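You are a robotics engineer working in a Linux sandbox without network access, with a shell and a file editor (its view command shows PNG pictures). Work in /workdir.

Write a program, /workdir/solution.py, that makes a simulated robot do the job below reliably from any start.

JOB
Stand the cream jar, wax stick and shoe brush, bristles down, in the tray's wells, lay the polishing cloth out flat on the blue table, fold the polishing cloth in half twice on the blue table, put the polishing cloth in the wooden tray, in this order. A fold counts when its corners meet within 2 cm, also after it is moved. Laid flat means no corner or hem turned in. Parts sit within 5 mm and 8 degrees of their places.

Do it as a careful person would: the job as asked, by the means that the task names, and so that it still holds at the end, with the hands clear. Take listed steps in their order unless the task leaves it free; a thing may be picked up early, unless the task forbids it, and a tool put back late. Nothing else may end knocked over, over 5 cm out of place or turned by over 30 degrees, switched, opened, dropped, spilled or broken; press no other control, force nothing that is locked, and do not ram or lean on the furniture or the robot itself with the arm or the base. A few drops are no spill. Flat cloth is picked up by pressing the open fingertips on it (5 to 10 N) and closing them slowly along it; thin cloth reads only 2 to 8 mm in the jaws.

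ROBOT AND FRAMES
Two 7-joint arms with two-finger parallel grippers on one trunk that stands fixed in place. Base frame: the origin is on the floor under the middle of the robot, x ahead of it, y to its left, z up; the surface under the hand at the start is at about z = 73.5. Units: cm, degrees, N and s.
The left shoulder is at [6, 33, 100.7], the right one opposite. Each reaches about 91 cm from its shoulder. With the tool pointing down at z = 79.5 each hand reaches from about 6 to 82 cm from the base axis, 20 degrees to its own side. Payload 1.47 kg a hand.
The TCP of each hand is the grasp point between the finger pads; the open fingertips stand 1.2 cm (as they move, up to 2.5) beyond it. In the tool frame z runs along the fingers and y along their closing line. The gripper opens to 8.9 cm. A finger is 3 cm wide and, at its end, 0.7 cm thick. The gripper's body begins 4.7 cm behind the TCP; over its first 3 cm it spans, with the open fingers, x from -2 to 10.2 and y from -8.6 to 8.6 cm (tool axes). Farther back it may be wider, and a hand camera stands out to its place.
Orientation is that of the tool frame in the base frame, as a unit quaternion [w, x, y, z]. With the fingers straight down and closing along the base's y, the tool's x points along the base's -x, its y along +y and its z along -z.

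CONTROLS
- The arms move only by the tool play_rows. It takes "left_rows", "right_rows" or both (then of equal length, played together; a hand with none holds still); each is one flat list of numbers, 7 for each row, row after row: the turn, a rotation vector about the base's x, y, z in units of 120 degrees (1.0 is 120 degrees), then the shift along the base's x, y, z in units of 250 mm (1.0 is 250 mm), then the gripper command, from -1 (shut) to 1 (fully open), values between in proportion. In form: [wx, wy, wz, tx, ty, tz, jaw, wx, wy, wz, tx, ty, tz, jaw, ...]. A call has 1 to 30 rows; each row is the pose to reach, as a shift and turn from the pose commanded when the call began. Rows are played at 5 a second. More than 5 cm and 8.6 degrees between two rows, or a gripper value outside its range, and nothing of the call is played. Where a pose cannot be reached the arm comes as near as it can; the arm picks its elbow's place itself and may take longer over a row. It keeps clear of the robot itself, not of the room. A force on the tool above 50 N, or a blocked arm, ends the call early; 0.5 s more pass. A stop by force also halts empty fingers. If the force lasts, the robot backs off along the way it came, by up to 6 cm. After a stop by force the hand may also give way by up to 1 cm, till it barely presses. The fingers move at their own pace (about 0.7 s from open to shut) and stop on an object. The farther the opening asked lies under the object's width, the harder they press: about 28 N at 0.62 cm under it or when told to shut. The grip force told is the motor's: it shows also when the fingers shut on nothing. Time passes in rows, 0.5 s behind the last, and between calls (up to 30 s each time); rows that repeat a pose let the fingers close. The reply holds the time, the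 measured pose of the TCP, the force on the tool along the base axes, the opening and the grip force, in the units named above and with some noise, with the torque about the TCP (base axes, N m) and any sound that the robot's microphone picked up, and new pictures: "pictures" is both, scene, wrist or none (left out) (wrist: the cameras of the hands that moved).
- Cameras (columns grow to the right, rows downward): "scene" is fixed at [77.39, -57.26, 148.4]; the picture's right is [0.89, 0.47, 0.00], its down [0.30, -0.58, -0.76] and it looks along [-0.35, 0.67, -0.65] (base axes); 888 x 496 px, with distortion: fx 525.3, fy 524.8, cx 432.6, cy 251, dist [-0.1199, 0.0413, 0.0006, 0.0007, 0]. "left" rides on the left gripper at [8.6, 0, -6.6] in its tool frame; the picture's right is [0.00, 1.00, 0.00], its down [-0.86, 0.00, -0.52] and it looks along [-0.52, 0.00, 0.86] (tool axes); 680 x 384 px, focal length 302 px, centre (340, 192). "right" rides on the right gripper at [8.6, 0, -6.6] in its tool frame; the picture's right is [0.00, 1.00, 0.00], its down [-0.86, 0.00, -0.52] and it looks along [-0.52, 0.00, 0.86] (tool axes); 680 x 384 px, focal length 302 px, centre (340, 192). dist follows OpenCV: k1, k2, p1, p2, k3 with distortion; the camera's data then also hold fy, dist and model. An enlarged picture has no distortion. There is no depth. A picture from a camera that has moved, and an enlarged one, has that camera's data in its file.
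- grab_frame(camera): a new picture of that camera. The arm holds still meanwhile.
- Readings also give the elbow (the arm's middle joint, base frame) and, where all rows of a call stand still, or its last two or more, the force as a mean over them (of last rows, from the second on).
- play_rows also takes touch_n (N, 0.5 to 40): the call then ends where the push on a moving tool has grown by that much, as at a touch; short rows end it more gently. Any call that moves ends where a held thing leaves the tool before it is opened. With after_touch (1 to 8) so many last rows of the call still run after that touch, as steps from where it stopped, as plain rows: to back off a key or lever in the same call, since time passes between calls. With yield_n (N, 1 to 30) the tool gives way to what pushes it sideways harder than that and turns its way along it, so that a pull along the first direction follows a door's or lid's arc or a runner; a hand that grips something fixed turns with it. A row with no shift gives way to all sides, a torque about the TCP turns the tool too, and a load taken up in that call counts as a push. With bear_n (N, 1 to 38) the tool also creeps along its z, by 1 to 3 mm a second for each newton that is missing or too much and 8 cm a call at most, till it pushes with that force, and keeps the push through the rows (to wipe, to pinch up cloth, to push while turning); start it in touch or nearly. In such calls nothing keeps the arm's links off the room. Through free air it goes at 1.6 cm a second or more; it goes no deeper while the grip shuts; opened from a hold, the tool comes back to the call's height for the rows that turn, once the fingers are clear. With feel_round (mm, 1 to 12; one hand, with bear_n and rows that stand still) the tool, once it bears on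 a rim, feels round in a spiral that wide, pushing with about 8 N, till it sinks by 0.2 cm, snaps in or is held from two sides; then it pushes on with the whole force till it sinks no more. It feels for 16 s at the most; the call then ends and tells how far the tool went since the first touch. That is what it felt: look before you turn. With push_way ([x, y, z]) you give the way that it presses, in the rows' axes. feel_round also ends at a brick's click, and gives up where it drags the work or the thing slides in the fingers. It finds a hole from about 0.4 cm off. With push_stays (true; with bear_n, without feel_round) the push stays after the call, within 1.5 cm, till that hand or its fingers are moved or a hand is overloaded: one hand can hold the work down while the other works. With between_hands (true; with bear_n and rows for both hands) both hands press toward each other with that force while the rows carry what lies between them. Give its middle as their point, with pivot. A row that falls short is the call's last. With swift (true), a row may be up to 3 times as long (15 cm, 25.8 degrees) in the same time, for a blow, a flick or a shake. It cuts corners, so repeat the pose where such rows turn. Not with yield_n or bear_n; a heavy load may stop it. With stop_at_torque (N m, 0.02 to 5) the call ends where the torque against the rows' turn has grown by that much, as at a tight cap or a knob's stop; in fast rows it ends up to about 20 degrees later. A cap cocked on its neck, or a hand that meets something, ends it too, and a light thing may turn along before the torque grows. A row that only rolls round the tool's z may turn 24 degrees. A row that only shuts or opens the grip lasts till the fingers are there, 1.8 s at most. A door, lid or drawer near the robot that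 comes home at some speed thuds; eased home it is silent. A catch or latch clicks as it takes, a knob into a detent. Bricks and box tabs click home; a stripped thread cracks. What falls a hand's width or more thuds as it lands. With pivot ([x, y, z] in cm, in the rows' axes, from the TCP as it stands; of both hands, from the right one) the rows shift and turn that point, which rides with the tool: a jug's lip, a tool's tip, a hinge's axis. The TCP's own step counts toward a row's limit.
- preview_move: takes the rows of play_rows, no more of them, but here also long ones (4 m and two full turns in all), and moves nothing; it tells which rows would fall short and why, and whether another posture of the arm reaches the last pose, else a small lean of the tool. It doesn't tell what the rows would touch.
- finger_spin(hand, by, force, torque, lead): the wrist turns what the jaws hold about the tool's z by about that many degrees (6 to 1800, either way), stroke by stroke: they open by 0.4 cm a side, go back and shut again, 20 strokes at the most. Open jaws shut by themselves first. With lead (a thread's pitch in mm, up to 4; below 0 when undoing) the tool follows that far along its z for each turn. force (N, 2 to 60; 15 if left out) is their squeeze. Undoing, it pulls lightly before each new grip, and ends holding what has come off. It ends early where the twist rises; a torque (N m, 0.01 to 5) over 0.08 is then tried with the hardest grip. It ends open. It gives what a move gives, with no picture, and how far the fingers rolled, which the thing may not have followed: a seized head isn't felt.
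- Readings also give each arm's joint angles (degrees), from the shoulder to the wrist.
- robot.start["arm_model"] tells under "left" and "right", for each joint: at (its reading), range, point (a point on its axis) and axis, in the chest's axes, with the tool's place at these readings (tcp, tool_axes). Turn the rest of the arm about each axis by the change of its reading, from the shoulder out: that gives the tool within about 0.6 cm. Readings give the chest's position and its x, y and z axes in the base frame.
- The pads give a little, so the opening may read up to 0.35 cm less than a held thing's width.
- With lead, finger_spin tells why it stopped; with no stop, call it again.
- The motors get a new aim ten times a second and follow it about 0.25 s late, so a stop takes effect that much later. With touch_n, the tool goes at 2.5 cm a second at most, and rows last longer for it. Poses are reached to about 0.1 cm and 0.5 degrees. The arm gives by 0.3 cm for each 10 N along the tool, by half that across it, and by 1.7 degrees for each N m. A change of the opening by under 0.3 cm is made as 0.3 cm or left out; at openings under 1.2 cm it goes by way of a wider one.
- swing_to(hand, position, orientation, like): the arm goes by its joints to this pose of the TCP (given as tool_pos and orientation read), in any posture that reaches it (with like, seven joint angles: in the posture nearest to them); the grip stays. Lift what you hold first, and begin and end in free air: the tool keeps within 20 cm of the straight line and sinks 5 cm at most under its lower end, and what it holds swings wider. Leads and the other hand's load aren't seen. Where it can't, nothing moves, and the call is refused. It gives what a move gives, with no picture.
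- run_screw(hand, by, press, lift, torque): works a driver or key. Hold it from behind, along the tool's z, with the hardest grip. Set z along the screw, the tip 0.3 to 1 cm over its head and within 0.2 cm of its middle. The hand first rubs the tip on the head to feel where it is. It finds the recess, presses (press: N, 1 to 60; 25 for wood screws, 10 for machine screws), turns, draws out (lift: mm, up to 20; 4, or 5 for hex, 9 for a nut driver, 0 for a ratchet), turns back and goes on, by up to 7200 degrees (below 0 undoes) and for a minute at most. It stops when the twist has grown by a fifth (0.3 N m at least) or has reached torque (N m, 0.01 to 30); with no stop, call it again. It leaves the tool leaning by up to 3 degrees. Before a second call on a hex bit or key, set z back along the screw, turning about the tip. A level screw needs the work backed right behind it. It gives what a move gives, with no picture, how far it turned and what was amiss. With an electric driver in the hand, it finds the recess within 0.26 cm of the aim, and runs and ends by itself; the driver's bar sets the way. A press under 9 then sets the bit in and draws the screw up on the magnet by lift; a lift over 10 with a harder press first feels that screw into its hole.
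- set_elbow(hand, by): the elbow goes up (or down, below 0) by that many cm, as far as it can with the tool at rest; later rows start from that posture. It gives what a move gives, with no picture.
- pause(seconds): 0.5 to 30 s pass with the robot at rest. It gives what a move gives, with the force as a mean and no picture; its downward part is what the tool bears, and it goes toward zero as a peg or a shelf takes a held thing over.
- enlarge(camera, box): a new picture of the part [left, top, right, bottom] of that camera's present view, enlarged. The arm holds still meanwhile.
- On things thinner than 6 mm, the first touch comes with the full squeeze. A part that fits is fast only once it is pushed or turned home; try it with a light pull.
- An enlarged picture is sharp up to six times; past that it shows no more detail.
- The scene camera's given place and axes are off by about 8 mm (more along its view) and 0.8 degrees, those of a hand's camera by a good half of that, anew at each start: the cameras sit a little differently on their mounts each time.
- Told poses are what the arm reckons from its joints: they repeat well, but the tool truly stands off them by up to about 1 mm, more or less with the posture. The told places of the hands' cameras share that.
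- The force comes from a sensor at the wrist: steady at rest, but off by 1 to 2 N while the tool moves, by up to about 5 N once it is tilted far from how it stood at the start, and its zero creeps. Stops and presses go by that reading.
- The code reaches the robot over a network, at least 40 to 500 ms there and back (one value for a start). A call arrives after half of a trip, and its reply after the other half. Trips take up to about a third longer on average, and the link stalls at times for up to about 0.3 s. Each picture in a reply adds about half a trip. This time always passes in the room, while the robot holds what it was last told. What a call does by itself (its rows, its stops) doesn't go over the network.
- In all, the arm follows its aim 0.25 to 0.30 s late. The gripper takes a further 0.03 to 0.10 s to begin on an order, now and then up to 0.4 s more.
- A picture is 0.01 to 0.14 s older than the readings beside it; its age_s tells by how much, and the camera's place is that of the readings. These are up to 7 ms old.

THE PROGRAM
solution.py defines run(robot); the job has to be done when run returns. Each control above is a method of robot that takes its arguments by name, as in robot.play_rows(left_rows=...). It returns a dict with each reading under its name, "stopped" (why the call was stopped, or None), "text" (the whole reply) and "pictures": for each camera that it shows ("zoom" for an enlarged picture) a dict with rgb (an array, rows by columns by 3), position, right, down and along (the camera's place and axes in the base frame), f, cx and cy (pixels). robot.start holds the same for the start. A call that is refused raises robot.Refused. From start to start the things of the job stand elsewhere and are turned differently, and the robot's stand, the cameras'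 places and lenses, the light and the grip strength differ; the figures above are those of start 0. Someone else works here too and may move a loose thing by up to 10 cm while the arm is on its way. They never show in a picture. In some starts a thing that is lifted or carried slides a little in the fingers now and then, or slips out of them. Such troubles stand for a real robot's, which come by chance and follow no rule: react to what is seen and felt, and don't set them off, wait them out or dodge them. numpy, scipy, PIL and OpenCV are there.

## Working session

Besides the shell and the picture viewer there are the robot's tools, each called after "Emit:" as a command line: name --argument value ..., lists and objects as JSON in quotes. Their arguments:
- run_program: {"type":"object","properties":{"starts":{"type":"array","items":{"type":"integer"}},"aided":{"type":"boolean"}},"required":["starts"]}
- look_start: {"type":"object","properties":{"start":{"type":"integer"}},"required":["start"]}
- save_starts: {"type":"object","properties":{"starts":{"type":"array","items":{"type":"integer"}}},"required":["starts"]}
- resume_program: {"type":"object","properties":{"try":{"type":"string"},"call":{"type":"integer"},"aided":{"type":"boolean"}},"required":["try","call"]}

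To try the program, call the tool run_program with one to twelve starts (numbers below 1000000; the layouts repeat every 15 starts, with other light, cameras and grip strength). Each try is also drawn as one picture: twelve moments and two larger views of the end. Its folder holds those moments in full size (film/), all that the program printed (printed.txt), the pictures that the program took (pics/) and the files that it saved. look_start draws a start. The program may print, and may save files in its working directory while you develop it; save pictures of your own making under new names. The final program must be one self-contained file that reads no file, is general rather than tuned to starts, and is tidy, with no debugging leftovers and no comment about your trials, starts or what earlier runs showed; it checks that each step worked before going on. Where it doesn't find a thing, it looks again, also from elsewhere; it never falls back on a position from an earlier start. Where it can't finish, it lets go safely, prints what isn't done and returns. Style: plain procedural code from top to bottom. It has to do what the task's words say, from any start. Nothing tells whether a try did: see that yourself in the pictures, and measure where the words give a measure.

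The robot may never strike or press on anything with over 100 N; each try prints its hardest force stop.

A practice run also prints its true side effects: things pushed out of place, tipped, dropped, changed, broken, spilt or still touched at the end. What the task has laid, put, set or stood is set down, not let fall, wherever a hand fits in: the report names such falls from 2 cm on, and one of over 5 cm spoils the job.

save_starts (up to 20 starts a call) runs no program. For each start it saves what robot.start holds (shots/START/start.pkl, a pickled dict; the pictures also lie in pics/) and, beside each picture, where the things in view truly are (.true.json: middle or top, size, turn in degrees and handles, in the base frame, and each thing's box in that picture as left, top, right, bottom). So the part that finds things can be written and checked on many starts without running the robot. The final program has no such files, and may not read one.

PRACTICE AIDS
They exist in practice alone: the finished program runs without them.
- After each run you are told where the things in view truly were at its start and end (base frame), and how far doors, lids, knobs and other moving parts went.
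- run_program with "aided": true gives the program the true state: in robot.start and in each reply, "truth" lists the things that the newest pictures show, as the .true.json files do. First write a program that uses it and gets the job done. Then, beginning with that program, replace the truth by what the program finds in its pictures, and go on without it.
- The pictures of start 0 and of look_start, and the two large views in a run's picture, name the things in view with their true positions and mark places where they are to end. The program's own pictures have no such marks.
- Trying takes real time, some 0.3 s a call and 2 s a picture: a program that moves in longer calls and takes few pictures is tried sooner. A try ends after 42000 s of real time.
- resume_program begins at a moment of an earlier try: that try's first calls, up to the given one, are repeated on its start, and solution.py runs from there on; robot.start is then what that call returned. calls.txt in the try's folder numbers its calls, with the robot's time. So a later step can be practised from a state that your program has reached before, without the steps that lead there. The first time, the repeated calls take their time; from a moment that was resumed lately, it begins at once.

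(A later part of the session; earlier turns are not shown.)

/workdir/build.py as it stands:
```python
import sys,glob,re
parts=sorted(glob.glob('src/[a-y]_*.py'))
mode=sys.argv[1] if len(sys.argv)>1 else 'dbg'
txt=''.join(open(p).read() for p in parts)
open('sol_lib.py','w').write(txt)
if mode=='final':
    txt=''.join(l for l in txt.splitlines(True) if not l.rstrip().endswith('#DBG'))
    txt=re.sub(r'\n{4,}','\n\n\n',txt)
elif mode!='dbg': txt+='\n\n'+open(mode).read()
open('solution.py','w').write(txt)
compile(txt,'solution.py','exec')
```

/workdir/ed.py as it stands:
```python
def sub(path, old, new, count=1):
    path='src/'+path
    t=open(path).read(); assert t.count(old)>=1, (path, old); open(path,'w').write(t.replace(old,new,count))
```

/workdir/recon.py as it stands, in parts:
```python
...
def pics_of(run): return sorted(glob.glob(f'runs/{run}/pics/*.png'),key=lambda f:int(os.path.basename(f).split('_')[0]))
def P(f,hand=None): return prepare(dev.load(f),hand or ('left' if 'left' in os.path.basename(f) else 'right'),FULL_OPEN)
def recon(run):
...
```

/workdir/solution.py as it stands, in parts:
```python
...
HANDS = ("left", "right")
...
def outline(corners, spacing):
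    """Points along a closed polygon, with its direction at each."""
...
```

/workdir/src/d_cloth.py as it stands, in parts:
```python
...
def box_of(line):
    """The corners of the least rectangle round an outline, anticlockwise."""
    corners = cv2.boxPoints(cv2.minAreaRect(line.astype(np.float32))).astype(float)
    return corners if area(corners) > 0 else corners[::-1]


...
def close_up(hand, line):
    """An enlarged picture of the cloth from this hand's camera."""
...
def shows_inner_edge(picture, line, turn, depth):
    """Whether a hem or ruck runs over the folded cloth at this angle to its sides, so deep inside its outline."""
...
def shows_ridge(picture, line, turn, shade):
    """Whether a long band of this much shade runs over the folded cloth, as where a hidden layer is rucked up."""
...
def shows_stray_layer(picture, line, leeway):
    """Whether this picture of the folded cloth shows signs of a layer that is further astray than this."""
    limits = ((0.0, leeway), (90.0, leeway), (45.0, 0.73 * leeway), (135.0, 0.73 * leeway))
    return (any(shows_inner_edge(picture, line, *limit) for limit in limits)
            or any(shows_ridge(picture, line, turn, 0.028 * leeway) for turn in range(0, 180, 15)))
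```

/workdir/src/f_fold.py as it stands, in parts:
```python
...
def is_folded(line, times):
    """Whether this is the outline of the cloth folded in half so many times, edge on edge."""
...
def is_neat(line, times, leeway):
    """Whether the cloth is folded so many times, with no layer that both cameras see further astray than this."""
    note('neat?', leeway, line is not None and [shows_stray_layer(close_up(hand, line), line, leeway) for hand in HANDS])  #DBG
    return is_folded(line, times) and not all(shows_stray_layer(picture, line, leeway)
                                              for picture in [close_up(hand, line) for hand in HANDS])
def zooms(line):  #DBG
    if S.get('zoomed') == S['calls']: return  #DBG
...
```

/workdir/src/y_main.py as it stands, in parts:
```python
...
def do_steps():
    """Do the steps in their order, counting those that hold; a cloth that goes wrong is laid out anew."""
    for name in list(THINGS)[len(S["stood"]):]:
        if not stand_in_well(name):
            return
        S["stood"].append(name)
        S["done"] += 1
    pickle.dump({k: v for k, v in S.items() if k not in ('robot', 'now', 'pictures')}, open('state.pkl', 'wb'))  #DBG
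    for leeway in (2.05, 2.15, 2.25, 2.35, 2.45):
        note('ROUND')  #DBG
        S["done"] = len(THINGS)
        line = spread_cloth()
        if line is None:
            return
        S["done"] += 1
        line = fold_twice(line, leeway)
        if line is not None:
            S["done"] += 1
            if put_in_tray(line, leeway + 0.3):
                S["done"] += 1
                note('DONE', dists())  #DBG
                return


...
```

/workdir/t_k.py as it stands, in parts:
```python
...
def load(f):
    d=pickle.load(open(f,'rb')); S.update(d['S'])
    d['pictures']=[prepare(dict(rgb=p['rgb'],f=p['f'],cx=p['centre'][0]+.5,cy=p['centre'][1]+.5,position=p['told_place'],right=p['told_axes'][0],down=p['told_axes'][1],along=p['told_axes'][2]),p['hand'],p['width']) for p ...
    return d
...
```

```bash
cd /workdir && python3 - <<'E'
from ed import sub
sub('d_cloth.py','''    limits = ((0.0, leeway), (90.0, leeway), (45.0, 0.73 * leeway), (135.0, 0.73 * leeway))
    return (any(shows_inner_edge(picture, line, *limit) for limit in limits)
            or any(shows_ridge(picture, line, turn, 0.028 * leeway) for turn in range(0, 180, 15)))
''','''    return (any(shows_inner_edge(picture, line, turn, leeway) for turn in range(0, 180, 45))
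            or any(shows_ridge(picture, line, turn, 0.04 * leeway) for turn in range(0, 180, 15)))
''')
sub('f_fold.py','''"""Whether the cloth is folded so many times, with no layer that both cameras see further astray than this."""''',
 '''"""Whether the cloth is folded so many times to a rectangle, with no layer that both cameras see astray."""''')
sub('f_fold.py','''    return is_folded(line, times) and not all(shows_stray_layer(picture, line, leeway)
                                              for picture in [close_up(hand, line) for hand in HANDS])
''','''    if not is_folded(line, times) or cdist(line, outline(box_of(line), 0.2)[0]).min(1).max() > leeway - 0.5:
        return False
    return not all(shows_stray_layer(picture, line, leeway) for picture in [close_up(hand, line) for hand in HANDS])
''')
sub('y_main.py','(2.05, 2.15, 2.25, 2.35, 2.45)','(1.45, 1.5, 1.6, 1.8, 2.2)')
E
python3 build.py final && diff old/solution098.py solution.py
cat > t_ft4.py <<'E'
from recon import *
import sys,io,contextlib
from multiprocessing import Pool
res=pickle.load(open('tmp/ft.pkl','rb'))
def one(r):
    run,_,t,f,line,k=r
    with contextlib.redirect_stdout(io.StringIO()): recon(run)
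    ps=pics_of(run)
    z={'left':P(ps[k],'left'),'right':P(ps[k+2],'right')}
    L.close_up=lambda hand,line:z[hand]
    return [L.is_neat(line,min(t,2),lw+0.3*(t==3)) for lw in (1.45,1.5)]
with Pool(4) as p: ds=p.map(one,res,1)
print(len(res))
for r,d in zip(res,ds):
    if not all(d): print(r[:3],d)
E
timeout 570 python3 t_ft4.py
```

```text
1311,1313c1311,1312
<     limits = ((0.0, leeway), (90.0, leeway), (45.0, 0.73 * leeway), (135.0, 0.73 * leeway))
<     return (any(shows_inner_edge(picture, line, *limit) for limit in limits)
<             or any(shows_ridge(picture, line, turn, 0.028 * leeway) for turn in range(0, 180, 15)))
---
>     return (any(shows_inner_edge(picture, line, turn, leeway) for turn in range(0, 180, 45))
>             or any(shows_ridge(picture, line, turn, 0.04 * leeway) for turn in range(0, 180, 15)))
1715,1717c1714,1717
<     """Whether the cloth is folded so many times, with no layer that both cameras see further astray than this."""
<     return is_folded(line, times) and not all(shows_stray_layer(picture, line, leeway)
<                                               for picture in [close_up(hand, line) for hand in HANDS])
---
>     """Whether the cloth is folded so many times to a rectangle, with no layer that both cameras see astray."""
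>     if not is_folded(line, times) or cdist(line, outline(box_of(line), 0.2)[0]).min(1).max() > leeway - 0.5:
>         return False
>     return not all(shows_stray_layer(picture, line, leeway) for picture in [close_up(hand, line) for hand in HANDS])
2006c2006
<     for leeway in (2.05, 2.15, 2.25, 2.35, 2.45):
---
>     for leeway in (1.45, 1.5, 1.6, 1.8, 2.2):
148
('093_start114', '212_zoom.png', 1) [False, False]
('093_start3019', '234_zoom.png', 1) [False, False]
('093_start3019', '277_zoom.png', 2) [False, False]
('093_start8024', '381_zoom.png', 1) [False, False]
('097_start118', '203_zoom.png', 1) [False, False]
('098_start130', '278_zoom.png', 2) [False, False]
('098_start130', '447_zoom.png', 1) [False, False]
('098_start130', '502_zoom.png', 2) [False, False]
```

```bash
cd /workdir && cp solution.py old/solution099.py && cp -r src old/src099 && md5sum solution.py && python3 -m pyflakes solution.py 2>&1 | head; grep -n -i "DBG\|truth\|open(\|pickle\|start [0-9]\|trial" solution.py | head; awk 'length>122' solution.py | wc -l
```

```text
de5af9f5db7dc55f03ba83871792cbbd  solution.py
python3.13: No module named pyflakes
1431:def room_to_open(hand):
0
```

Emit:
run_program --starts '[140,141,142,143,144,145,146,147,148,149,150,151]' --aided false

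```text
start 140: the program ran to its end; ended at 689 s after 342 calls; force stops 0; side effects: none; picture: runs/099_start140/film.png
truly, at the start (base frame, cm): shoe brush middle [73.2, 22.4, 75.2], turned 158.0 degrees; cream jar middle [67.4, 2.7, 75.5], turned -8.0 degrees; wax stick middle [73.4, 12.5, 76.4], turned -149.0 degrees; polishing cloth middle [78.1, -8.3, 75.5], its own corners [[72.6, 1.1, 73.6], [76.4, -8.7, 73.6], [87.0, -17.2, 69.8], [72.0, -7.4, 73.6]], 24% lying open; blue table top [59.0, 0.5, 73.5], turned 0.0 degrees; wooden tray top [48.5, 20.0, 74.1], turned -90.0 degrees; top plate middle [37.2, 59.5, 75.8], turned -90.0 degrees; guide plate middle [29.0, 59.5, 75.3], turned -90.0 degrees; ninth strap end middle [58.6, -38.8, 82.3], turned to 125.0 degrees (shut 0.0, open 125.0); medium punch middle [33.2, 44.0, 76.5], turned -90.0 degrees; first strap end middle [62.2, -38.3, 82.2], turned to 125.0 degrees (shut 0.0, open 125.0); medium punch middle [37.6, 44.0, 76.5], turned -90.0 degrees; die base middle [46.5, 59.5, 78.6], turned -90.0 degrees; large punch middle [42.0, 44.0, 76.5], turned -90.0 degrees; second strap end middle [64.5, -38.3, 82.2], turned to 125.0 degrees (shut 0.0, open 125.0); small punch middle [35.4, 40.0, 76.5], turned -90.0 degrees
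truly, at the end (base frame, cm): shoe brush middle [61.8, 24.7, 75.8], turned 90.0 degrees; cream jar middle [61.8, 17.0, 76.1], turned -98.0 degrees; wax stick middle [61.9, 12.2, 77.0], turned 121.0 degrees; polishing cloth middle [49.0, 20.3, 74.5], its own corners [[42.1, 27.0, 74.8], [42.5, 27.2, 74.2], [41.7, 27.1, 74.3], [41.8, 27.4, 74.4]], 26% lying open; blue table top [59.0, 0.5, 73.5], turned 0.0 degrees; wooden tray top [48.5, 20.0, 74.1], turned -90.0 degrees; small punch middle [35.4, 40.0, 76.5], turned -90.0 degrees; small punch middle [39.8, 40.0, 76.5], turned -90.0 degrees; medium punch middle [37.6, 44.0, 76.5], turned -90.0 degrees; medium punch middle [33.2, 44.0, 76.5], turned -90.0 degrees; small punch middle [44.2, 40.0, 76.5], turned -90.0 degrees; large punch middle [42.0, 44.0, 76.5], turned -90.0 degrees; medium punch middle [46.4, 44.0, 76.5], turned -90.0 degrees; medium punch middle [48.6, 40.0, 76.5], turned -90.0 degrees; small punch middle [50.8, 44.0, 76.5], turned -90.0 degrees; punch rack middle [42.0, 42.0, 74.6], turned -90.0 degrees
truly, parts that move: ninth strap end turns from 0 (shut) to 125 (open) degrees: 125 at the start, 125 to 125 on the way, 125 at the end; first strap end turns from 0 (shut) to 125 (open) degrees: 125 at the start, 125 to 125 on the way, 125 at the end; second strap end turns from 0 (shut) to 125 (open) degrees: 125 at the start, 125 to 125 on the way, 125 at the end; eighth strap end turns from 0 (shut) to 125 (open) degrees: 125 at the start, 125 to 125 on the way, 125 at the end; third strap end turns from 0 (shut) to 125 (open) degrees: 125 at the start, 125 to 125 on the way, 125 at the end; fourth strap end turns from 0 (shut) to 125 (open) degrees: 125 at the start, 125 to 125 on the way,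 125 at the end; fifth strap end turns from 0 (shut) to 125 (open) degrees: 125 at the start, 125 to 125 on the way, 125 at the end; seventh strap end turns from 0 (shut) to 125 (open) degrees: 125 at the start, 125 to 125 on the way, 125 at the end

start 141: the program ran to its end; ended at 1163 s after 515 calls; force stops 0; side effects: none; picture: runs/099_start141/film.png
truly, at the start (base frame, cm): shoe brush middle [70.6, 18.2, 75.2], turned 96.0 degrees; cream jar middle [77.8, 26.6, 75.5], turned 10.0 degrees; wax stick middle [66.6, -8.1, 76.5], turned -152.0 degrees; polishing cloth middle [70.0, -10.6, 75.5], its own corners [[71.4, 2.1, 73.6], [71.2, -10.1, 73.6], [77.7, -22.3, 73.6], [61.8, -7.9, 73.6]], 32% lying open; blue table top [59.0, 0.5, 73.5], turned 0.0 degrees; wooden tray top [48.5, 20.0, 74.1], turned -90.0 degrees; small punch middle [44.2, 40.0, 76.5], turned -90.0 degrees; medium punch middle [48.6, 40.0, 76.5], turned -90.0 degrees; wooden tray middle [52.0, 20.0, 74.8], turned -90.0 degrees; small punch middle [39.8, 40.0, 76.5], turned -90.0 degrees; ninth strap end middle [58.6, -38.8, 82.3], turned to 125.0 degrees (shut 0.0, open 125.0); small punch middle [35.4, 40.0, 76.5], turned -90.0 degrees; small punch middle [50.8, 44.0, 76.5], turned -90.0 degrees; medium punch middle [46.4, 44.0, 76.5], turned -90.0 degrees; first strap end middle [62.2, -38.3, 82.2], turned to 125.0 degrees (shut 0.0, open 125.0); large punch middle [42.0, 44.0, 76.5], turned -90.0 degrees
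truly, at the end (base frame, cm): shoe brush middle [61.8, 24.7, 75.8], turned 90.0 degrees; cream jar middle [61.7, 16.9, 76.1], turned 2.0 degrees; wax stick middle [61.8, 12.1, 77.0], turned 142.0 degrees; polishing cloth middle [48.8, 20.4, 74.5], its own corners [[41.9, 27.5, 75.0], [41.6, 27.3, 74.9], [41.3, 27.0, 74.4], [41.8, 26.9, 74.2]], 27% lying open; blue table top [59.0, 0.5, 73.5], turned 0.0 degrees; wooden tray top [48.5, 20.0, 74.1], turned -90.0 degrees; small punch middle [35.4, 40.0, 76.5], turned -90.0 degrees; small punch middle [39.8, 40.0, 76.5], turned -90.0 degrees; medium punch middle [37.6, 44.0, 76.5], turned -90.0 degrees; medium punch middle [33.2, 44.0, 76.5], turned -90.0 degrees; small punch middle [44.2, 40.0, 76.5], turned -90.0 degrees; large punch middle [42.0, 44.0, 76.5], turned -90.0 degrees; medium punch middle [46.4, 44.0, 76.5], turned -90.0 degrees; medium punch middle [48.6, 40.0, 76.5], turned -90.0 degrees; punch rack middle [42.0, 42.0, 74.6], turned -90.0 degrees; small punch middle [50.8, 44.0, 76.5], turned -90.0 degrees
truly, parts that move: ninth strap end turns from 0 (shut) to 125 (open) degrees: 125 at the start, 125 to 125 on the way, 125 at the end; first strap end turns from 0 (shut) to 125 (open) degrees: 125 at the start, 125 to 125 on the way, 125 at the end; eighth strap end turns from 0 (shut) to 125 (open) degrees: 125 at the start, 125 to 125 on the way, 125 at the end; seventh strap end turns from 0 (shut) to 125 (open) degrees: 125 at the start, 125 to 125 on the way, 125 at the end; second strap end turns from 0 (shut) to 125 (open) degrees: 125 at the start, 125 to 125 on the way, 125 at the end; third strap end turns from 0 (shut) to 125 (open) degrees: 125 at the start, 125 to 125 on the way, 125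 at the end; fourth strap end turns from 0 (shut) to 125 (open) degrees: 125 at the start, 125 to 125 on the way, 125 at the end; fifth strap end turns from 0 (shut) to 125 (open) degrees: 125 at the start, 125 to 125 on the way, 125 at the end

start 142: the program ran to its end; ended at 806 s after 393 calls; force stops 0; side effects: none; picture: runs/099_start142/film.png
truly, at the start (base frame, cm): shoe brush middle [73.6, 15.7, 75.2], turned 111.0 degrees; cream jar middle [70.8, 6.2, 75.5], turned 71.0 degrees; wax stick middle [68.9, 25.0, 76.4], turned 7.0 degrees; polishing cloth middle [68.4, -8.8, 75.2], its own corners [[69.4, 3.1, 74.0], [70.0, -6.5, 73.6], [77.3, -18.2, 74.8], [60.7, -5.8, 73.6]], 27% lying open; blue table top [59.0, 0.5, 73.5], turned 0.0 degrees; wooden tray top [48.5, 20.0, 74.1], turned -90.0 degrees; top plate middle [37.2, 59.5, 75.8], turned -90.0 degrees; guide plate middle [29.0, 59.5, 75.3], turned -90.0 degrees; die base middle [46.5, 59.5, 78.6], turned -90.0 degrees; medium punch middle [33.2, 44.0, 76.5], turned -90.0 degrees; medium punch middle [37.6, 44.0, 76.5], turned -90.0 degrees; large punch middle [42.0, 44.0, 76.5], turned -90.0 degrees; small punch middle [35.4, 40.0, 76.5], turned -90.0 degrees; medium punch middle [46.4, 44.0, 76.5], turned -90.0 degrees; small punch middle [39.8, 40.0, 76.5], turned -90.0 degrees; small punch middle [44.2, 40.0, 76.5], turned -90.0 degrees
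truly, at the end (base frame, cm): shoe brush middle [61.8, 24.7, 75.8], turned 90.0 degrees; cream jar middle [61.8, 17.0, 76.1], turned -18.0 degrees; wax stick middle [61.8, 12.1, 77.0], turned -82.0 degrees; polishing cloth middle [49.2, 20.3, 74.5], its own corners [[42.1, 27.4, 74.4], [42.2, 27.3, 74.2], [42.5, 27.4, 75.0], [42.2, 27.1, 74.8]], 26% lying open; blue table top [59.0, 0.5, 73.5], turned 0.0 degrees; wooden tray top [48.5, 20.0, 74.1], turned -90.0 degrees; small punch middle [35.4, 40.0, 76.5], turned -90.0 degrees; small punch middle [39.8, 40.0, 76.5], turned -90.0 degrees; medium punch middle [37.6, 44.0, 76.5], turned -90.0 degrees; medium punch middle [33.2, 44.0, 76.5], turned -90.0 degrees; small punch middle [44.2, 40.0, 76.5], turned -90.0 degrees; large punch middle [42.0, 44.0, 76.5], turned -90.0 degrees; medium punch middle [46.4, 44.0, 76.5], turned -90.0 degrees; medium punch middle [48.6, 40.0, 76.5], turned -90.0 degrees; small punch middle [50.8, 44.0, 76.5], turned -90.0 degrees; punch rack middle [42.0, 42.0, 74.6], turned -90.0 degrees
truly, parts that move: eighth strap end turns from 0 (shut) to 125 (open) degrees: 125 at the start, 125 to 125 on the way, 125 at the end; seventh strap end turns from 0 (shut) to 125 (open) degrees: 125 at the start, 125 to 125 on the way, 125 at the end; ninth strap end turns from 0 (shut) to 125 (open) degrees: 125 at the start, 125 to 125 on the way, 125 at the end; first strap end turns from 0 (shut) to 125 (open) degrees: 125 at the start, 125 to 125 on the way, 125 at the end; second strap end turns from 0 (shut) to 125 (open) degrees: 125 at the start, 125 to 125 on the way, 125 at the end; third strap end turns from 0 (shut) to 125 (open) degrees: 125 at the start, 125 to 125 on the way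, 125 at the end; fourth strap end turns from 0 (shut) to 125 (open) degrees: 125 at the start, 125 to 125 on the way, 125 at the end; fifth strap end turns from 0 (shut) to 125 (open) degrees: 125 at the start, 125 to 125 on the way, 125 at the end

start 143: the program ran to its end; ended at 897 s after 451 calls; force stops 0; side effects: none; picture: runs/099_start143/film.png
truly, at the start (base frame, cm): shoe brush middle [74.1, 33.0, 75.2], turned 0.0 degrees; cream jar middle [76.7, 25.4, 75.5], turned 70.0 degrees; wax stick middle [67.9, -3.2, 76.4], turned -76.0 degrees; polishing cloth middle [75.5, -14.8, 75.8], its own corners [[79.1, -4.2, 73.8], [73.7, -15.1, 73.6], [82.7, -23.8, 74.2], [74.1, -9.1, 75.7]], 17% lying open; blue table top [59.0, 0.5, 73.5], turned 0.0 degrees; wooden tray top [48.5, 20.0, 74.1], turned -90.0 degrees; wooden tray middle [52.0, 20.0, 74.8], turned -90.0 degrees; small punch middle [44.2, 40.0, 76.5], turned -90.0 degrees; small punch middle [39.8, 40.0, 76.5], turned -90.0 degrees; medium punch middle [48.6, 40.0, 76.5], turned -90.0 degrees; small punch middle [35.4, 40.0, 76.5], turned -90.0 degrees; medium punch middle [46.4, 44.0, 76.5], turned -90.0 degrees; small punch middle [50.8, 44.0, 76.5], turned -90.0 degrees; large punch middle [42.0, 44.0, 76.5], turned -90.0 degrees; medium punch middle [37.6, 44.0, 76.5], turned -90.0 degrees; punch rack middle [42.0, 42.0, 74.6], turned -90.0 degrees
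truly, at the end (base frame, cm): shoe brush middle [61.8, 24.9, 75.8], turned 90.0 degrees; cream jar middle [61.7, 16.9, 76.1], turned 50.0 degrees; wax stick middle [61.7, 12.1, 77.0], turned -166.0 degrees; polishing cloth middle [48.9, 20.4, 74.6], its own corners [[41.9, 27.3, 75.3], [41.9, 27.2, 74.2], [41.4, 27.3, 74.4], [41.5, 27.0, 75.0]], 27% lying open; blue table top [59.0, 0.5, 73.5], turned 0.0 degrees; wooden tray top [48.5, 20.0, 74.1], turned -90.0 degrees; small punch middle [35.4, 40.0, 76.5], turned -90.0 degrees; small punch middle [39.8, 40.0, 76.5], turned -90.0 degrees; medium punch middle [37.6, 44.0, 76.5], turned -90.0 degrees; medium punch middle [33.2, 44.0, 76.5], turned -90.0 degrees; small punch middle [44.2, 40.0, 76.5], turned -90.0 degrees; large punch middle [42.0, 44.0, 76.5], turned -90.0 degrees; medium punch middle [46.4, 44.0, 76.5], turned -90.0 degrees; medium punch middle [48.6, 40.0, 76.5], turned -90.0 degrees; small punch middle [50.8, 44.0, 76.5], turned -90.0 degrees; punch rack middle [42.0, 42.0, 74.6], turned -90.0 degrees
truly, parts that move: eighth strap end turns from 0 (shut) to 125 (open) degrees: 125 at the start, 125 to 125 on the way, 125 at the end; seventh strap end turns from 0 (shut) to 125 (open) degrees: 125 at the start, 125 to 125 on the way, 125 at the end; sixth strap end turns from 0 (shut) to 125 (open) degrees: 125 at the start, 125 to 125 on the way, 125 at the end; ninth strap end turns from 0 (shut) to 125 (open) degrees: 125 at the start, 125 to 125 on the way, 125 at the end; second strap end turns from 0 (shut) to 125 (open) degrees: 125 at the start, 125 to 125 on the way, 125 at the end; third strap end turns from 0 (shut) to 125 (open) degrees: 125 at the start, 125 to 125 on the way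, 125 at the end; fourth strap end turns from 0 (shut) to 125 (open) degrees: 125 at the start, 125 to 125 on the way, 125 at the end; fifth strap end turns from 0 (shut) to 125 (open) degrees: 125 at the start, 125 to 125 on the way, 125 at the end

start 144: the program ran to its end; ended at 608 s after 304 calls; force stops 0; side effects: none; picture: runs/099_start144/film.png
truly, at the start (base frame, cm): shoe brush middle [78.4, 19.6, 75.2], turned 92.0 degrees; cream jar middle [70.7, 5.9, 75.5], turned 95.0 degrees; wax stick middle [68.9, -0.1, 76.4], turned 51.0 degrees; polishing cloth middle [68.3, -14.4, 75.5], its own corners [[66.0, -3.7, 73.6], [67.8, -12.7, 73.6], [77.4, -23.2, 73.6], [61.4, -13.5, 73.6]], 25% lying open; blue table top [59.0, 0.5, 73.5], turned 0.0 degrees; wooden tray top [48.5, 20.0, 74.1], turned -90.0 degrees; first strap end middle [62.2, -38.3, 82.2], turned to 125.0 degrees (shut 0.0, open 125.0); ninth strap end middle [58.6, -38.8, 82.3], turned to 125.0 degrees (shut 0.0, open 125.0); second strap end middle [64.5, -38.3, 82.2], turned to 125.0 degrees (shut 0.0, open 125.0); third strap end middle [67.0, -38.7, 82.2], turned to 125.0 degrees (shut 0.0, open 125.0); fourth strap end middle [68.9, -41.2, 82.2], turned to 125.0 degrees (shut 0.0, open 125.0); eighth strap end middle [58.6, -45.2, 82.3], turned to 125.0 degrees (shut 0.0, open 125.0); fifth strap end middle [67.5, -43.8, 82.2], turned to 125.0 degrees (shut 0.0, open 125.0); seventh strap end middle [62.9, -45.6, 82.2], turned to 125.0 degrees (shut 0.0, open 125.0); sixth strap end middle [65.4, -45.2, 82.2], turned to 125.0 degrees (shut 0.0, open 125.0); moulded upper middle [61.2, -42.1, 78.1], turned 0.0 degrees
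truly, at the end (base frame, cm): shoe brush middle [61.7, 24.7, 75.8], turned 90.0 degrees; cream jar middle [61.7, 17.0, 76.1], turned -70.0 degrees; wax stick middle [61.8, 12.2, 77.0], turned -69.0 degrees; polishing cloth middle [49.0, 20.2, 74.6], its own corners [[42.2, 27.3, 75.1], [42.2, 27.3, 74.8], [42.0, 27.0, 74.7], [42.0, 27.1, 74.2]], 24% lying open; blue table top [59.0, 0.5, 73.5], turned 0.0 degrees; wooden tray top [48.5, 20.0, 74.1], turned -90.0 degrees; small punch middle [35.4, 40.0, 76.5], turned -90.0 degrees; small punch middle [39.8, 40.0, 76.5], turned -90.0 degrees; medium punch middle [37.6, 44.0, 76.5], turned -90.0 degrees; medium punch middle [33.2, 44.0, 76.5], turned -90.0 degrees; small punch middle [44.2, 40.0, 76.5], turned -90.0 degrees; large punch middle [42.0, 44.0, 76.5], turned -90.0 degrees; medium punch middle [46.4, 44.0, 76.5], turned -90.0 degrees; medium punch middle [48.6, 40.0, 76.5], turned -90.0 degrees; small punch middle [50.8, 44.0, 76.5], turned -90.0 degrees; punch rack middle [42.0, 42.0, 74.6], turned -90.0 degrees
truly, parts that move: first strap end turns from 0 (shut) to 125 (open) degrees: 125 at the start, 125 to 125 on the way, 125 at the end; ninth strap end turns from 0 (shut) to 125 (open) degrees: 125 at the start, 125 to 125 on the way, 125 at the end; second strap end turns from 0 (shut) to 125 (open) degrees: 125 at the start, 125 to 125 on the way, 125 at the end; third strap end turns from 0 (shut) to 125 (open) degrees: 125 at the start, 125 to 125 on the way, 125 at the end; fourth strap end turns from 0 (shut) to 125 (open) degrees: 125 at the start, 125 to 125 on the way, 125 at the end; eighth strap end turns from 0 (shut) to 125 (open) degrees: 125 at the start, 125 to 125 on the way,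 125 at the end; fifth strap end turns from 0 (shut) to 125 (open) degrees: 125 at the start, 125 to 125 on the way, 125 at the end; seventh strap end turns from 0 (shut) to 125 (open) degrees: 125 at the start, 125 to 125 on the way, 125 at the end

start 145: the program ran to its end; ended at 823 s after 399 calls; force stops 0; side effects: none; picture: runs/099_start145/film.png
truly, at the start (base frame, cm): shoe brush middle [73.2, 26.9, 75.2], turned -159.0 degrees; cream jar middle [64.9, 3.6, 75.5], turned -62.0 degrees; wax stick middle [73.0, 14.8, 76.4], turned 79.0 degrees; polishing cloth middle [80.4, -8.2, 75.6], its own corners [[78.8, 3.9, 73.6], [82.6, -6.0, 73.6], [86.8, -17.2, 67.9], [74.7, -6.6, 75.4]], 18% lying open; blue table top [59.0, 0.5, 73.5], turned 0.0 degrees; wooden tray top [48.5, 20.0, 74.1], turned -90.0 degrees; ninth strap end middle [58.6, -38.8, 82.3], turned to 125.0 degrees (shut 0.0, open 125.0); first strap end middle [62.2, -38.3, 82.2], turned to 125.0 degrees (shut 0.0, open 125.0); small punch middle [39.8, 40.0, 76.5], turned -90.0 degrees; small punch middle [44.2, 40.0, 76.5], turned -90.0 degrees; small punch middle [35.4, 40.0, 76.5], turned -90.0 degrees; second strap end middle [64.5, -38.3, 82.2], turned to 125.0 degrees (shut 0.0, open 125.0); medium punch middle [48.6, 40.0, 76.5], turned -90.0 degrees; wooden tray middle [52.0, 20.0, 74.8], turned -90.0 degrees; medium punch middle [37.6, 44.0, 76.5], turned -90.0 degrees; large punch middle [42.0, 44.0, 76.5], turned -90.0 degrees
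truly, at the end (base frame, cm): shoe brush middle [61.8, 24.6, 75.8], turned 90.0 degrees; cream jar middle [62.0, 16.9, 76.1], turned -152.0 degrees; wax stick middle [62.1, 12.2, 77.0], turned -12.0 degrees; polishing cloth middle [49.0, 20.4, 74.6], its own corners [[42.1, 27.5, 74.8], [42.0, 27.2, 74.2], [41.5, 27.2, 74.4], [41.9, 27.5, 74.6]], 26% lying open; blue table top [59.0, 0.5, 73.5], turned 0.0 degrees; wooden tray top [48.7, 19.9, 74.1], turned -90.0 degrees; small punch middle [35.4, 40.0, 76.5], turned -90.0 degrees; small punch middle [39.8, 40.0, 76.5], turned -90.0 degrees; medium punch middle [37.6, 44.0, 76.5], turned -90.0 degrees; medium punch middle [33.2, 44.0, 76.5], turned -90.0 degrees; small punch middle [44.2, 40.0, 76.5], turned -90.0 degrees; large punch middle [42.0, 44.0, 76.5], turned -90.0 degrees; medium punch middle [46.4, 44.0, 76.5], turned -90.0 degrees; medium punch middle [48.6, 40.0, 76.5], turned -90.0 degrees; punch rack middle [42.0, 42.0, 74.6], turned -90.0 degrees; small punch middle [50.8, 44.0, 76.5], turned -90.0 degrees
truly, parts that move: ninth strap end turns from 0 (shut) to 125 (open) degrees: 125 at the start, 125 to 125 on the way, 125 at the end; first strap end turns from 0 (shut) to 125 (open) degrees: 125 at the start, 125 to 125 on the way, 125 at the end; second strap end turns from 0 (shut) to 125 (open) degrees: 125 at the start, 125 to 125 on the way, 125 at the end; eighth strap end turns from 0 (shut) to 125 (open) degrees: 125 at the start, 125 to 125 on the way, 125 at the end; third strap end turns from 0 (shut) to 125 (open) degrees: 125 at the start, 125 to 125 on the way, 125 at the end; fourth strap end turns from 0 (shut) to 125 (open) degrees: 125 at the start, 125 to 125 on the way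, 125 at the end; fifth strap end turns from 0 (shut) to 125 (open) degrees: 125 at the start, 125 to 125 on the way, 125 at the end; seventh strap end turns from 0 (shut) to 125 (open) degrees: 125 at the start, 125 to 125 on the way, 125 at the end

start 146: the program ran to its end; ended at 865 s after 430 calls; force stops 0; side effects: none; picture: runs/099_start146/film.png
truly, at the start (base frame, cm): shoe brush middle [69.7, 4.5, 75.2], turned 22.0 degrees; cream jar middle [57.3, 3.3, 75.5], turned -127.0 degrees; wax stick middle [68.9, 26.7, 76.4], turned -94.0 degrees; polishing cloth middle [71.6, -14.1, 75.2], its own corners [[70.9, -4.1, 73.6], [72.5, -13.3, 73.6], [79.3, -21.3, 73.7], [63.4, -12.8, 73.9]], 20% lying open; blue table top [59.0, 0.5, 73.5], turned 0.0 degrees; wooden tray top [48.5, 20.0, 74.1], turned -90.0 degrees; top plate middle [37.2, 59.5, 75.8], turned -90.0 degrees; guide plate middle [29.0, 59.5, 75.3], turned -90.0 degrees; rib rest middle [29.0, 59.5, 74.1], turned -90.0 degrees; medium punch middle [33.2, 44.0, 76.5], turned -90.0 degrees; medium punch middle [37.6, 44.0, 76.5], turned -90.0 degrees; die base middle [46.5, 59.5, 78.6], turned -90.0 degrees; large punch middle [42.0, 44.0, 76.5], turned -90.0 degrees; small punch middle [35.4, 40.0, 76.5], turned -90.0 degrees; medium punch middle [46.4, 44.0, 76.5], turned -90.0 degrees; small punch middle [39.8, 40.0, 76.5], turned -90.0 degrees
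truly, at the end (base frame, cm): shoe brush middle [61.7, 24.6, 75.8], turned -90.0 degrees; cream jar middle [61.7, 16.8, 76.1], turned 143.0 degrees; wax stick middle [61.7, 12.1, 77.0], turned 175.0 degrees; polishing cloth middle [48.7, 20.3, 74.5], its own corners [[41.7, 27.0, 74.8], [41.4, 27.3, 74.7], [41.3, 27.2, 74.5], [42.1, 27.1, 74.2]], 27% lying open; blue table top [59.0, 0.5, 73.5], turned 0.0 degrees; wooden tray top [48.5, 20.0, 74.1], turned -90.0 degrees; small punch middle [35.4, 40.0, 76.5], turned -90.0 degrees; small punch middle [39.8, 40.0, 76.5], turned -90.0 degrees; medium punch middle [37.6, 44.0, 76.5], turned -90.0 degrees; medium punch middle [33.2, 44.0, 76.5], turned -90.0 degrees; small punch middle [44.2, 40.0, 76.5], turned -90.0 degrees; large punch middle [42.0, 44.0, 76.5], turned -90.0 degrees; medium punch middle [46.4, 44.0, 76.5], turned -90.0 degrees; medium punch middle [48.6, 40.0, 76.5], turned -90.0 degrees; small punch middle [50.8, 44.0, 76.5], turned -90.0 degrees; punch rack middle [42.0, 42.0, 74.6], turned -90.0 degrees
truly, parts that move: ninth strap end turns from 0 (shut) to 125 (open) degrees: 125 at the start, 125 to 125 on the way, 125 at the end; first strap end turns from 0 (shut) to 125 (open) degrees: 125 at the start, 125 to 125 on the way, 125 at the end; second strap end turns from 0 (shut) to 125 (open) degrees: 125 at the start, 125 to 125 on the way, 125 at the end; eighth strap end turns from 0 (shut) to 125 (open) degrees: 125 at the start, 125 to 125 on the way, 125 at the end; third strap end turns from 0 (shut) to 125 (open) degrees: 125 at the start, 125 to 125 on the way, 125 at the end; fourth strap end turns from 0 (shut) to 125 (open) degrees: 125 at the start, 125 to 125 on the way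, 125 at the end; fifth strap end turns from 0 (shut) to 125 (open) degrees: 125 at the start, 125 to 125 on the way, 125 at the end; seventh strap end turns from 0 (shut) to 125 (open) degrees: 125 at the start, 125 to 125 on the way, 125 at the end

start 147: the program ran to its end; ended at 757 s after 345 calls; force stops 0; side effects: none; picture: runs/099_start147/film.png
truly, at the start (base frame, cm): shoe brush middle [76.9, -9.8, 75.2], turned -32.0 degrees; cream jar middle [72.2, 18.8, 75.5], turned -43.0 degrees; wax stick middle [74.6, 28.5, 76.4], turned -138.0 degrees; polishing cloth middle [67.2, -11.2, 75.8], its own corners [[68.8, 0.6, 74.0], [66.4, -11.3, 73.6], [74.5, -16.0, 73.6], [65.5, -5.5, 77.9]], 18% lying open; blue table top [59.0, 0.5, 73.5], turned 0.0 degrees; wooden tray top [48.5, 20.0, 74.1], turned -90.0 degrees; top plate middle [37.2, 59.5, 75.8], turned -90.0 degrees; guide plate middle [29.0, 59.5, 75.3], turned -90.0 degrees; rib rest middle [29.0, 59.5, 74.1], turned -90.0 degrees; die base middle [46.5, 59.5, 78.6], turned -90.0 degrees; medium punch middle [33.2, 44.0, 76.5], turned -90.0 degrees; medium punch middle [37.6, 44.0, 76.5], turned -90.0 degrees; large punch middle [42.0, 44.0, 76.5], turned -90.0 degrees; small punch middle [35.4, 40.0, 76.5], turned -90.0 degrees; medium punch middle [46.4, 44.0, 76.5], turned -90.0 degrees; small punch middle [39.8, 40.0, 76.5], turned -90.0 degrees
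truly, at the end (base frame, cm): shoe brush middle [61.7, 24.7, 75.8], turned -90.0 degrees; cream jar middle [61.7, 16.8, 76.1], turned -159.0 degrees; wax stick middle [61.6, 12.2, 77.0], turned -136.0 degrees; polishing cloth middle [48.7, 20.4, 74.6], its own corners [[41.9, 27.5, 74.9], [42.0, 27.5, 74.2], [41.5, 27.3, 74.6], [41.7, 27.5, 74.7]], 27% lying open; blue table top [59.0, 0.5, 73.5], turned 0.0 degrees; wooden tray top [48.4, 20.0, 74.1], turned -90.0 degrees; small punch middle [35.4, 40.0, 76.5], turned -90.0 degrees; small punch middle [39.8, 40.0, 76.5], turned -90.0 degrees; medium punch middle [37.6, 44.0, 76.5], turned -90.0 degrees; medium punch middle [33.2, 44.0, 76.5], turned -90.0 degrees; small punch middle [44.2, 40.0, 76.5], turned -90.0 degrees; large punch middle [42.0, 44.0, 76.5], turned -90.0 degrees; medium punch middle [46.4, 44.0, 76.5], turned -90.0 degrees; medium punch middle [48.6, 40.0, 76.5], turned -90.0 degrees; small punch middle [50.8, 44.0, 76.5], turned -90.0 degrees; punch rack middle [42.0, 42.0, 74.6], turned -90.0 degrees
truly, parts that move: ninth strap end turns from 0 (shut) to 125 (open) degrees: 125 at the start, 125 to 125 on the way, 125 at the end; eighth strap end turns from 0 (shut) to 125 (open) degrees: 125 at the start, 125 to 125 on the way, 125 at the end; third strap end turns from 0 (shut) to 125 (open) degrees: 125 at the start, 125 to 125 on the way, 125 at the end; fourth strap end turns from 0 (shut) to 125 (open) degrees: 125 at the start, 125 to 125 on the way, 125 at the end; fifth strap end turns from 0 (shut) to 125 (open) degrees: 125 at the start, 125 to 125 on the way, 125 at the end; seventh strap end turns from 0 (shut) to 125 (open) degrees: 125 at the start, 125 to 125 on the way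, 125 at the end; sixth strap end turns from 0 (shut) to 125 (open) degrees: 125 at the start, 125 to 125 on the way, 125 at the end; first strap end turns from 0 (shut) to 125 (open) degrees: 125 at the start, 125 to 125 on the way, 125 at the end

start 148: the program ran to its end; ended at 1052 s after 521 calls; force stops 0; side effects: none; picture: runs/099_start148/film.png
truly, at the start (base frame, cm): shoe brush middle [72.0, 30.5, 75.2], turned 135.0 degrees; cream jar middle [77.2, 21.7, 75.5], turned 130.0 degrees; wax stick middle [68.0, 3.1, 76.4], turned -13.0 degrees; polishing cloth middle [71.0, -16.1, 75.5], its own corners [[68.2, -5.7, 73.6], [71.0, -16.7, 73.6], [81.0, -24.3, 75.4], [65.9, -11.2, 76.1]], 19% lying open; blue table top [59.0, 0.5, 73.5], turned 0.0 degrees; wooden tray top [48.5, 20.0, 74.1], turned -90.0 degrees; top plate middle [37.2, 59.5, 75.8], turned -90.0 degrees; guide plate middle [29.0, 59.5, 75.3], turned -90.0 degrees; rib rest middle [29.0, 59.5, 74.1], turned -90.0 degrees; medium punch middle [33.2, 44.0, 76.5], turned -90.0 degrees; die base middle [46.5, 59.5, 78.6], turned -90.0 degrees; medium punch middle [37.6, 44.0, 76.5], turned -90.0 degrees; large punch middle [42.0, 44.0, 76.5], turned -90.0 degrees; small punch middle [35.4, 40.0, 76.5], turned -90.0 degrees; medium punch middle [46.4, 44.0, 76.5], turned -90.0 degrees; small punch middle [39.8, 40.0, 76.5], turned -90.0 degrees
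truly, at the end (base frame, cm): shoe brush middle [61.9, 24.6, 75.8], turned 90.0 degrees; cream jar middle [61.7, 16.9, 76.1], turned 115.0 degrees; wax stick middle [61.8, 12.2, 77.0], turned -103.0 degrees; polishing cloth middle [48.9, 20.5, 74.5], its own corners [[41.7, 27.4, 74.7], [42.0, 27.7, 74.2], [41.8, 26.9, 75.1], [41.8, 27.5, 74.9]], 26% lying open; blue table top [59.0, 0.5, 73.5], turned 0.0 degrees; wooden tray top [48.5, 20.0, 74.1], turned -90.0 degrees; small punch middle [35.4, 40.0, 76.5], turned -90.0 degrees; small punch middle [39.8, 40.0, 76.5], turned -90.0 degrees; medium punch middle [37.6, 44.0, 76.5], turned -90.0 degrees; medium punch middle [33.2, 44.0, 76.5], turned -90.0 degrees; small punch middle [44.2, 40.0, 76.5], turned -90.0 degrees; large punch middle [42.0, 44.0, 76.5], turned -90.0 degrees; medium punch middle [46.4, 44.0, 76.5], turned -90.0 degrees; medium punch middle [48.6, 40.0, 76.5], turned -90.0 degrees; small punch middle [50.8, 44.0, 76.5], turned -90.0 degrees; punch rack middle [42.0, 42.0, 74.6], turned -90.0 degrees
truly, parts that move: ninth strap end turns from 0 (shut) to 125 (open) degrees: 125 at the start, 125 to 125 on the way, 125 at the end; first strap end turns from 0 (shut) to 125 (open) degrees: 125 at the start, 125 to 125 on the way, 125 at the end; second strap end turns from 0 (shut) to 125 (open) degrees: 125 at the start, 125 to 125 on the way, 125 at the end; eighth strap end turns from 0 (shut) to 125 (open) degrees: 125 at the start, 125 to 125 on the way, 125 at the end; third strap end turns from 0 (shut) to 125 (open) degrees: 125 at the start, 125 to 125 on the way, 125 at the end; fourth strap end turns from 0 (shut) to 125 (open) degrees: 125 at the start, 125 to 125 on the way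, 125 at the end; fifth strap end turns from 0 (shut) to 125 (open) degrees: 125 at the start, 125 to 125 on the way, 125 at the end; seventh strap end turns from 0 (shut) to 125 (open) degrees: 125 at the start, 125 to 125 on the way, 125 at the end

start 149: the program ran to its end; ended at 2924 s after 2002 calls; force stops 0; side effects: care cloth is still touched; picture: runs/099_start149/film.png
truly, at the start (base frame, cm): shoe brush middle [73.4, 25.8, 75.2], turned -177.0 degrees; cream jar middle [74.3, 32.4, 75.5], turned 174.0 degrees; wax stick middle [66.2, -4.9, 76.4], turned 50.0 degrees; polishing cloth middle [75.0, 0.0, 75.8], its own corners [[72.2, 10.0, 73.6], [72.5, -1.1, 73.6], [84.3, -7.2, 75.3], [70.6, 2.5, 73.7]], 17% lying open; blue table top [59.0, 5.5, 73.5], turned 0.0 degrees; wooden tray top [48.5, 25.0, 74.1], turned -90.0 degrees; ninth strap end middle [58.6, -33.8, 82.3], turned to 125.0 degrees (shut 0.0, open 125.0); guide plate middle [29.0, 64.5, 75.3], turned -90.0 degrees; top plate middle [37.2, 64.5, 75.8], turned -90.0 degrees; medium punch middle [33.2, 49.0, 76.5], turned -90.0 degrees; eighth strap end middle [58.6, -40.2, 82.3], turned to 125.0 degrees (shut 0.0, open 125.0); medium punch middle [37.6, 49.0, 76.5], turned -90.0 degrees; small punch middle [35.4, 45.0, 76.5], turned -90.0 degrees; moulded upper middle [61.2, -37.1, 78.1], turned 0.0 degrees; large punch middle [42.0, 49.0, 76.5], turned -90.0 degrees; small punch middle [39.8, 45.0, 76.5], turned -90.0 degrees
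truly, at the end (base frame, cm): 
truly, parts that move: ninth strap end turns from 0 (shut) to 125 (open) degrees: 125 at the start, 125 to 125 on the way, 125 at the end; eighth strap end turns from 0 (shut) to 125 (open) degrees: 125 at the start, 125 to 125 on the way, 125 at the end; seventh strap end turns from 0 (shut) to 125 (open) degrees: 125 at the start, 125 to 125 on the way, 125 at the end; sixth strap end turns from 0 (shut) to 125 (open) degrees: 125 at the start, 125 to 125 on the way, 125 at the end; fifth strap end turns from 0 (shut) to 125 (open) degrees: 125 at the start, 125 to 125 on the way, 125 at the end; first strap end turns from 0 (shut) to 125 (open) degrees: 125 at the start, 125 to 125 on the way, 125 at the end; second strap end turns from 0 (shut) to 125 (open) degrees: 125 at the start, 125 to 125 on the way, 125 at the end; third strap end turns from 0 (shut) to 125 (open) degrees: 125 at the start, 125 to 125 on the way, 125 at the end
Not done: lay the cloth out flat
Not done: fold the cloth in half twice
Not done: put the cloth in the tray

start 150: the program ran to its end; ended at 624 s after 302 calls; force stops 0; side effects: none; picture: runs/099_start150/film.png
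truly, at the start (base frame, cm): shoe brush middle [71.0, 24.0, 75.2], turned -90.0 degrees; cream jar middle [75.2, 15.1, 75.5], turned -47.0 degrees; wax stick middle [76.1, 22.1, 76.4], turned -179.0 degrees; polishing cloth middle [77.2, -7.7, 75.4], its own corners [[71.5, 2.2, 73.6], [76.1, -6.4, 73.6], [88.1, -13.0, 70.6], [70.2, -8.4, 73.8]], 25% lying open; blue table top [59.0, 0.5, 73.5], turned 0.0 degrees; wooden tray top [48.5, 20.0, 74.1], turned -90.0 degrees; small punch middle [39.8, 40.0, 76.5], turned -90.0 degrees; small punch middle [35.4, 40.0, 76.5], turned -90.0 degrees; small punch middle [44.2, 40.0, 76.5], turned -90.0 degrees; ninth strap end middle [58.6, -38.8, 82.3], turned to 125.0 degrees (shut 0.0, open 125.0); medium punch middle [48.6, 40.0, 76.5], turned -90.0 degrees; medium punch middle [37.6, 44.0, 76.5], turned -90.0 degrees; large punch middle [42.0, 44.0, 76.5], turned -90.0 degrees; medium punch middle [33.2, 44.0, 76.5], turned -90.0 degrees; wooden tray middle [52.0, 20.0, 74.8], turned -90.0 degrees; medium punch middle [46.4, 44.0, 76.5], turned -90.0 degrees
truly, at the end (base frame, cm): shoe brush middle [61.8, 24.7, 75.8], turned -90.0 degrees; cream jar middle [61.8, 16.9, 76.1], turned -137.0 degrees; wax stick middle [61.8, 12.1, 77.0], turned 92.0 degrees; polishing cloth middle [49.0, 20.0, 74.5], its own corners [[42.2, 27.0, 74.7], [41.9, 27.0, 74.5], [41.9, 26.9, 74.3], [41.9, 26.7, 74.2]], 26% lying open; blue table top [59.0, 0.5, 73.5], turned 0.0 degrees; wooden tray top [48.5, 20.0, 74.1], turned -90.0 degrees; small punch middle [35.4, 40.0, 76.5], turned -90.0 degrees; small punch middle [39.8, 40.0, 76.5], turned -90.0 degrees; medium punch middle [37.6, 44.0, 76.5], turned -90.0 degrees; medium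 punch middle [33.2, 44.0, 76.5], turned -90.0 degrees; small punch middle [44.2, 40.0, 76.5], turned -90.0 degrees; large punch middle [42.0, 44.0, 76.5], turned -90.0 degrees; medium punch middle [46.4, 44.0, 76.5], turned -90.0 degrees; medium punch middle [48.6, 40.0, 76.5], turned -90.0 degrees; small punch middle [50.8, 44.0, 76.5], turned -90.0 degrees; punch rack middle [42.0, 42.0, 74.6], turned -90.0 degrees
truly, parts that move: ninth strap end turns from 0 (shut) to 125 (open) degrees: 125 at the start, 125 to 125 on the way, 125 at the end; eighth strap end turns from 0 (shut) to 125 (open) degrees: 125 at the start, 125 to 125 on the way, 125 at the end; fourth strap end turns from 0 (shut) to 125 (open) degrees: 125 at the start, 125 to 125 on the way, 125 at the end; fifth strap end turns from 0 (shut) to 125 (open) degrees: 125 at the start, 125 to 125 on the way, 125 at the end; seventh strap end turns from 0 (shut) to 125 (open) degrees: 125 at the start, 125 to 125 on the way, 125 at the end; sixth strap end turns from 0 (shut) to 125 (open) degrees: 125 at the start, 125 to 125 on the way, 125 at the end; first strap end turns from 0 (shut) to 125 (open) degrees: 125 at the start, 125 to 125 on the way, 125 at the end; second strap end turns from 0 (shut) to 125 (open) degrees: 125 at the start, 125 to 125 on the way, 125 at the end

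start 151: the program ran to its end; ended at 626 s after 275 calls; force stops 0; side effects: none; picture: runs/099_start151/film.png
truly, at the start (base frame, cm): shoe brush middle [75.9, 37.6, 75.2], turned 32.0 degrees; cream jar middle [76.0, 16.3, 75.5], turned 49.0 degrees; wax stick middle [66.1, -6.2, 76.4], turned -87.0 degrees; polishing cloth middle [73.0, -2.6, 75.9], its own corners [[70.3, 7.6, 73.6], [71.5, -3.2, 73.6], [82.5, -8.7, 75.2], [67.8, -1.5, 73.6]], 18% lying open; blue table top [59.0, 5.5, 73.5], turned 0.0 degrees; wooden tray top [48.5, 25.0, 74.1], turned -90.0 degrees; guide plate middle [29.0, 64.5, 75.3], turned -90.0 degrees; top plate middle [37.2, 64.5, 75.8], turned -90.0 degrees; medium punch middle [33.2, 49.0, 76.5], turned -90.0 degrees; rib rest middle [29.0, 64.5, 74.1], turned -90.0 degrees; medium punch middle [37.6, 49.0, 76.5], turned -90.0 degrees; small punch middle [35.4, 45.0, 76.5], turned -90.0 degrees; large punch middle [42.0, 49.0, 76.5], turned -90.0 degrees; eighth strap end middle [58.6, -40.2, 82.3], turned to 125.0 degrees (shut 0.0, open 125.0); small punch middle [39.8, 45.0, 76.5], turned -90.0 degrees; die base middle [46.5, 64.5, 78.6], turned -90.0 degrees
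truly, at the end (base frame, cm): shoe brush middle [61.8, 29.7, 75.8], turned 90.0 degrees; cream jar middle [61.8, 22.0, 76.1], turned 18.0 degrees; wax stick middle [61.7, 17.2, 77.0], turned 168.0 degrees; polishing cloth middle [49.1, 25.3, 74.5], its own corners [[42.2, 32.1, 75.0], [41.9, 32.3, 74.6], [42.0, 32.2, 74.4], [42.1, 32.1, 74.2]], 25% lying open; blue table top [59.0, 5.5, 73.5], turned 0.0 degrees; wooden tray top [48.5, 25.0, 74.1], turned -90.0 degrees; small punch middle [35.4, 45.0, 76.5], turned -90.0 degrees; small punch middle [39.8, 45.0, 76.5], turned -90.0 degrees; medium punch middle [37.6, 49.0, 76.5], turned -90.0 degrees; small punch middle [44.2, 45.0, 76.5], turned -90.0 degrees; medium punch middle [33.2, 49.0, 76.5], turned -90.0 degrees; large punch middle [42.0, 49.0, 76.5], turned -90.0 degrees; medium punch middle [46.4, 49.0, 76.5], turned -90.0 degrees; medium punch middle [48.6, 45.0, 76.5], turned -90.0 degrees; punch rack middle [42.0, 47.0, 74.6], turned -90.0 degrees; small punch middle [50.8, 49.0, 76.5], turned -90.0 degrees
truly, parts that move: eighth strap end turns from 0 (shut) to 125 (open) degrees: 125 at the start, 125 to 125 on the way, 125 at the end; ninth strap end turns from 0 (shut) to 125 (open) degrees: 125 at the start, 125 to 125 on the way, 125 at the end; first strap end turns from 0 (shut) to 125 (open) degrees: 125 at the start, 125 to 125 on the way, 125 at the end; second strap end turns from 0 (shut) to 125 (open) degrees: 125 at the start, 125 to 125 on the way, 125 at the end; third strap end turns from 0 (shut) to 125 (open) degrees: 125 at the start, 125 to 125 on the way, 125 at the end; seventh strap end turns from 0 (shut) to 125 (open) degrees: 125 at the start, 125 to 125 on the way,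 125 at the end; sixth strap end turns from 0 (shut) to 125 (open) degrees: 125 at the start, 125 to 125 on the way, 125 at the end; fourth strap end turns from 0 (shut) to 125 (open) degrees: 125 at the start, 125 to 125 on the way, 125 at the end
```

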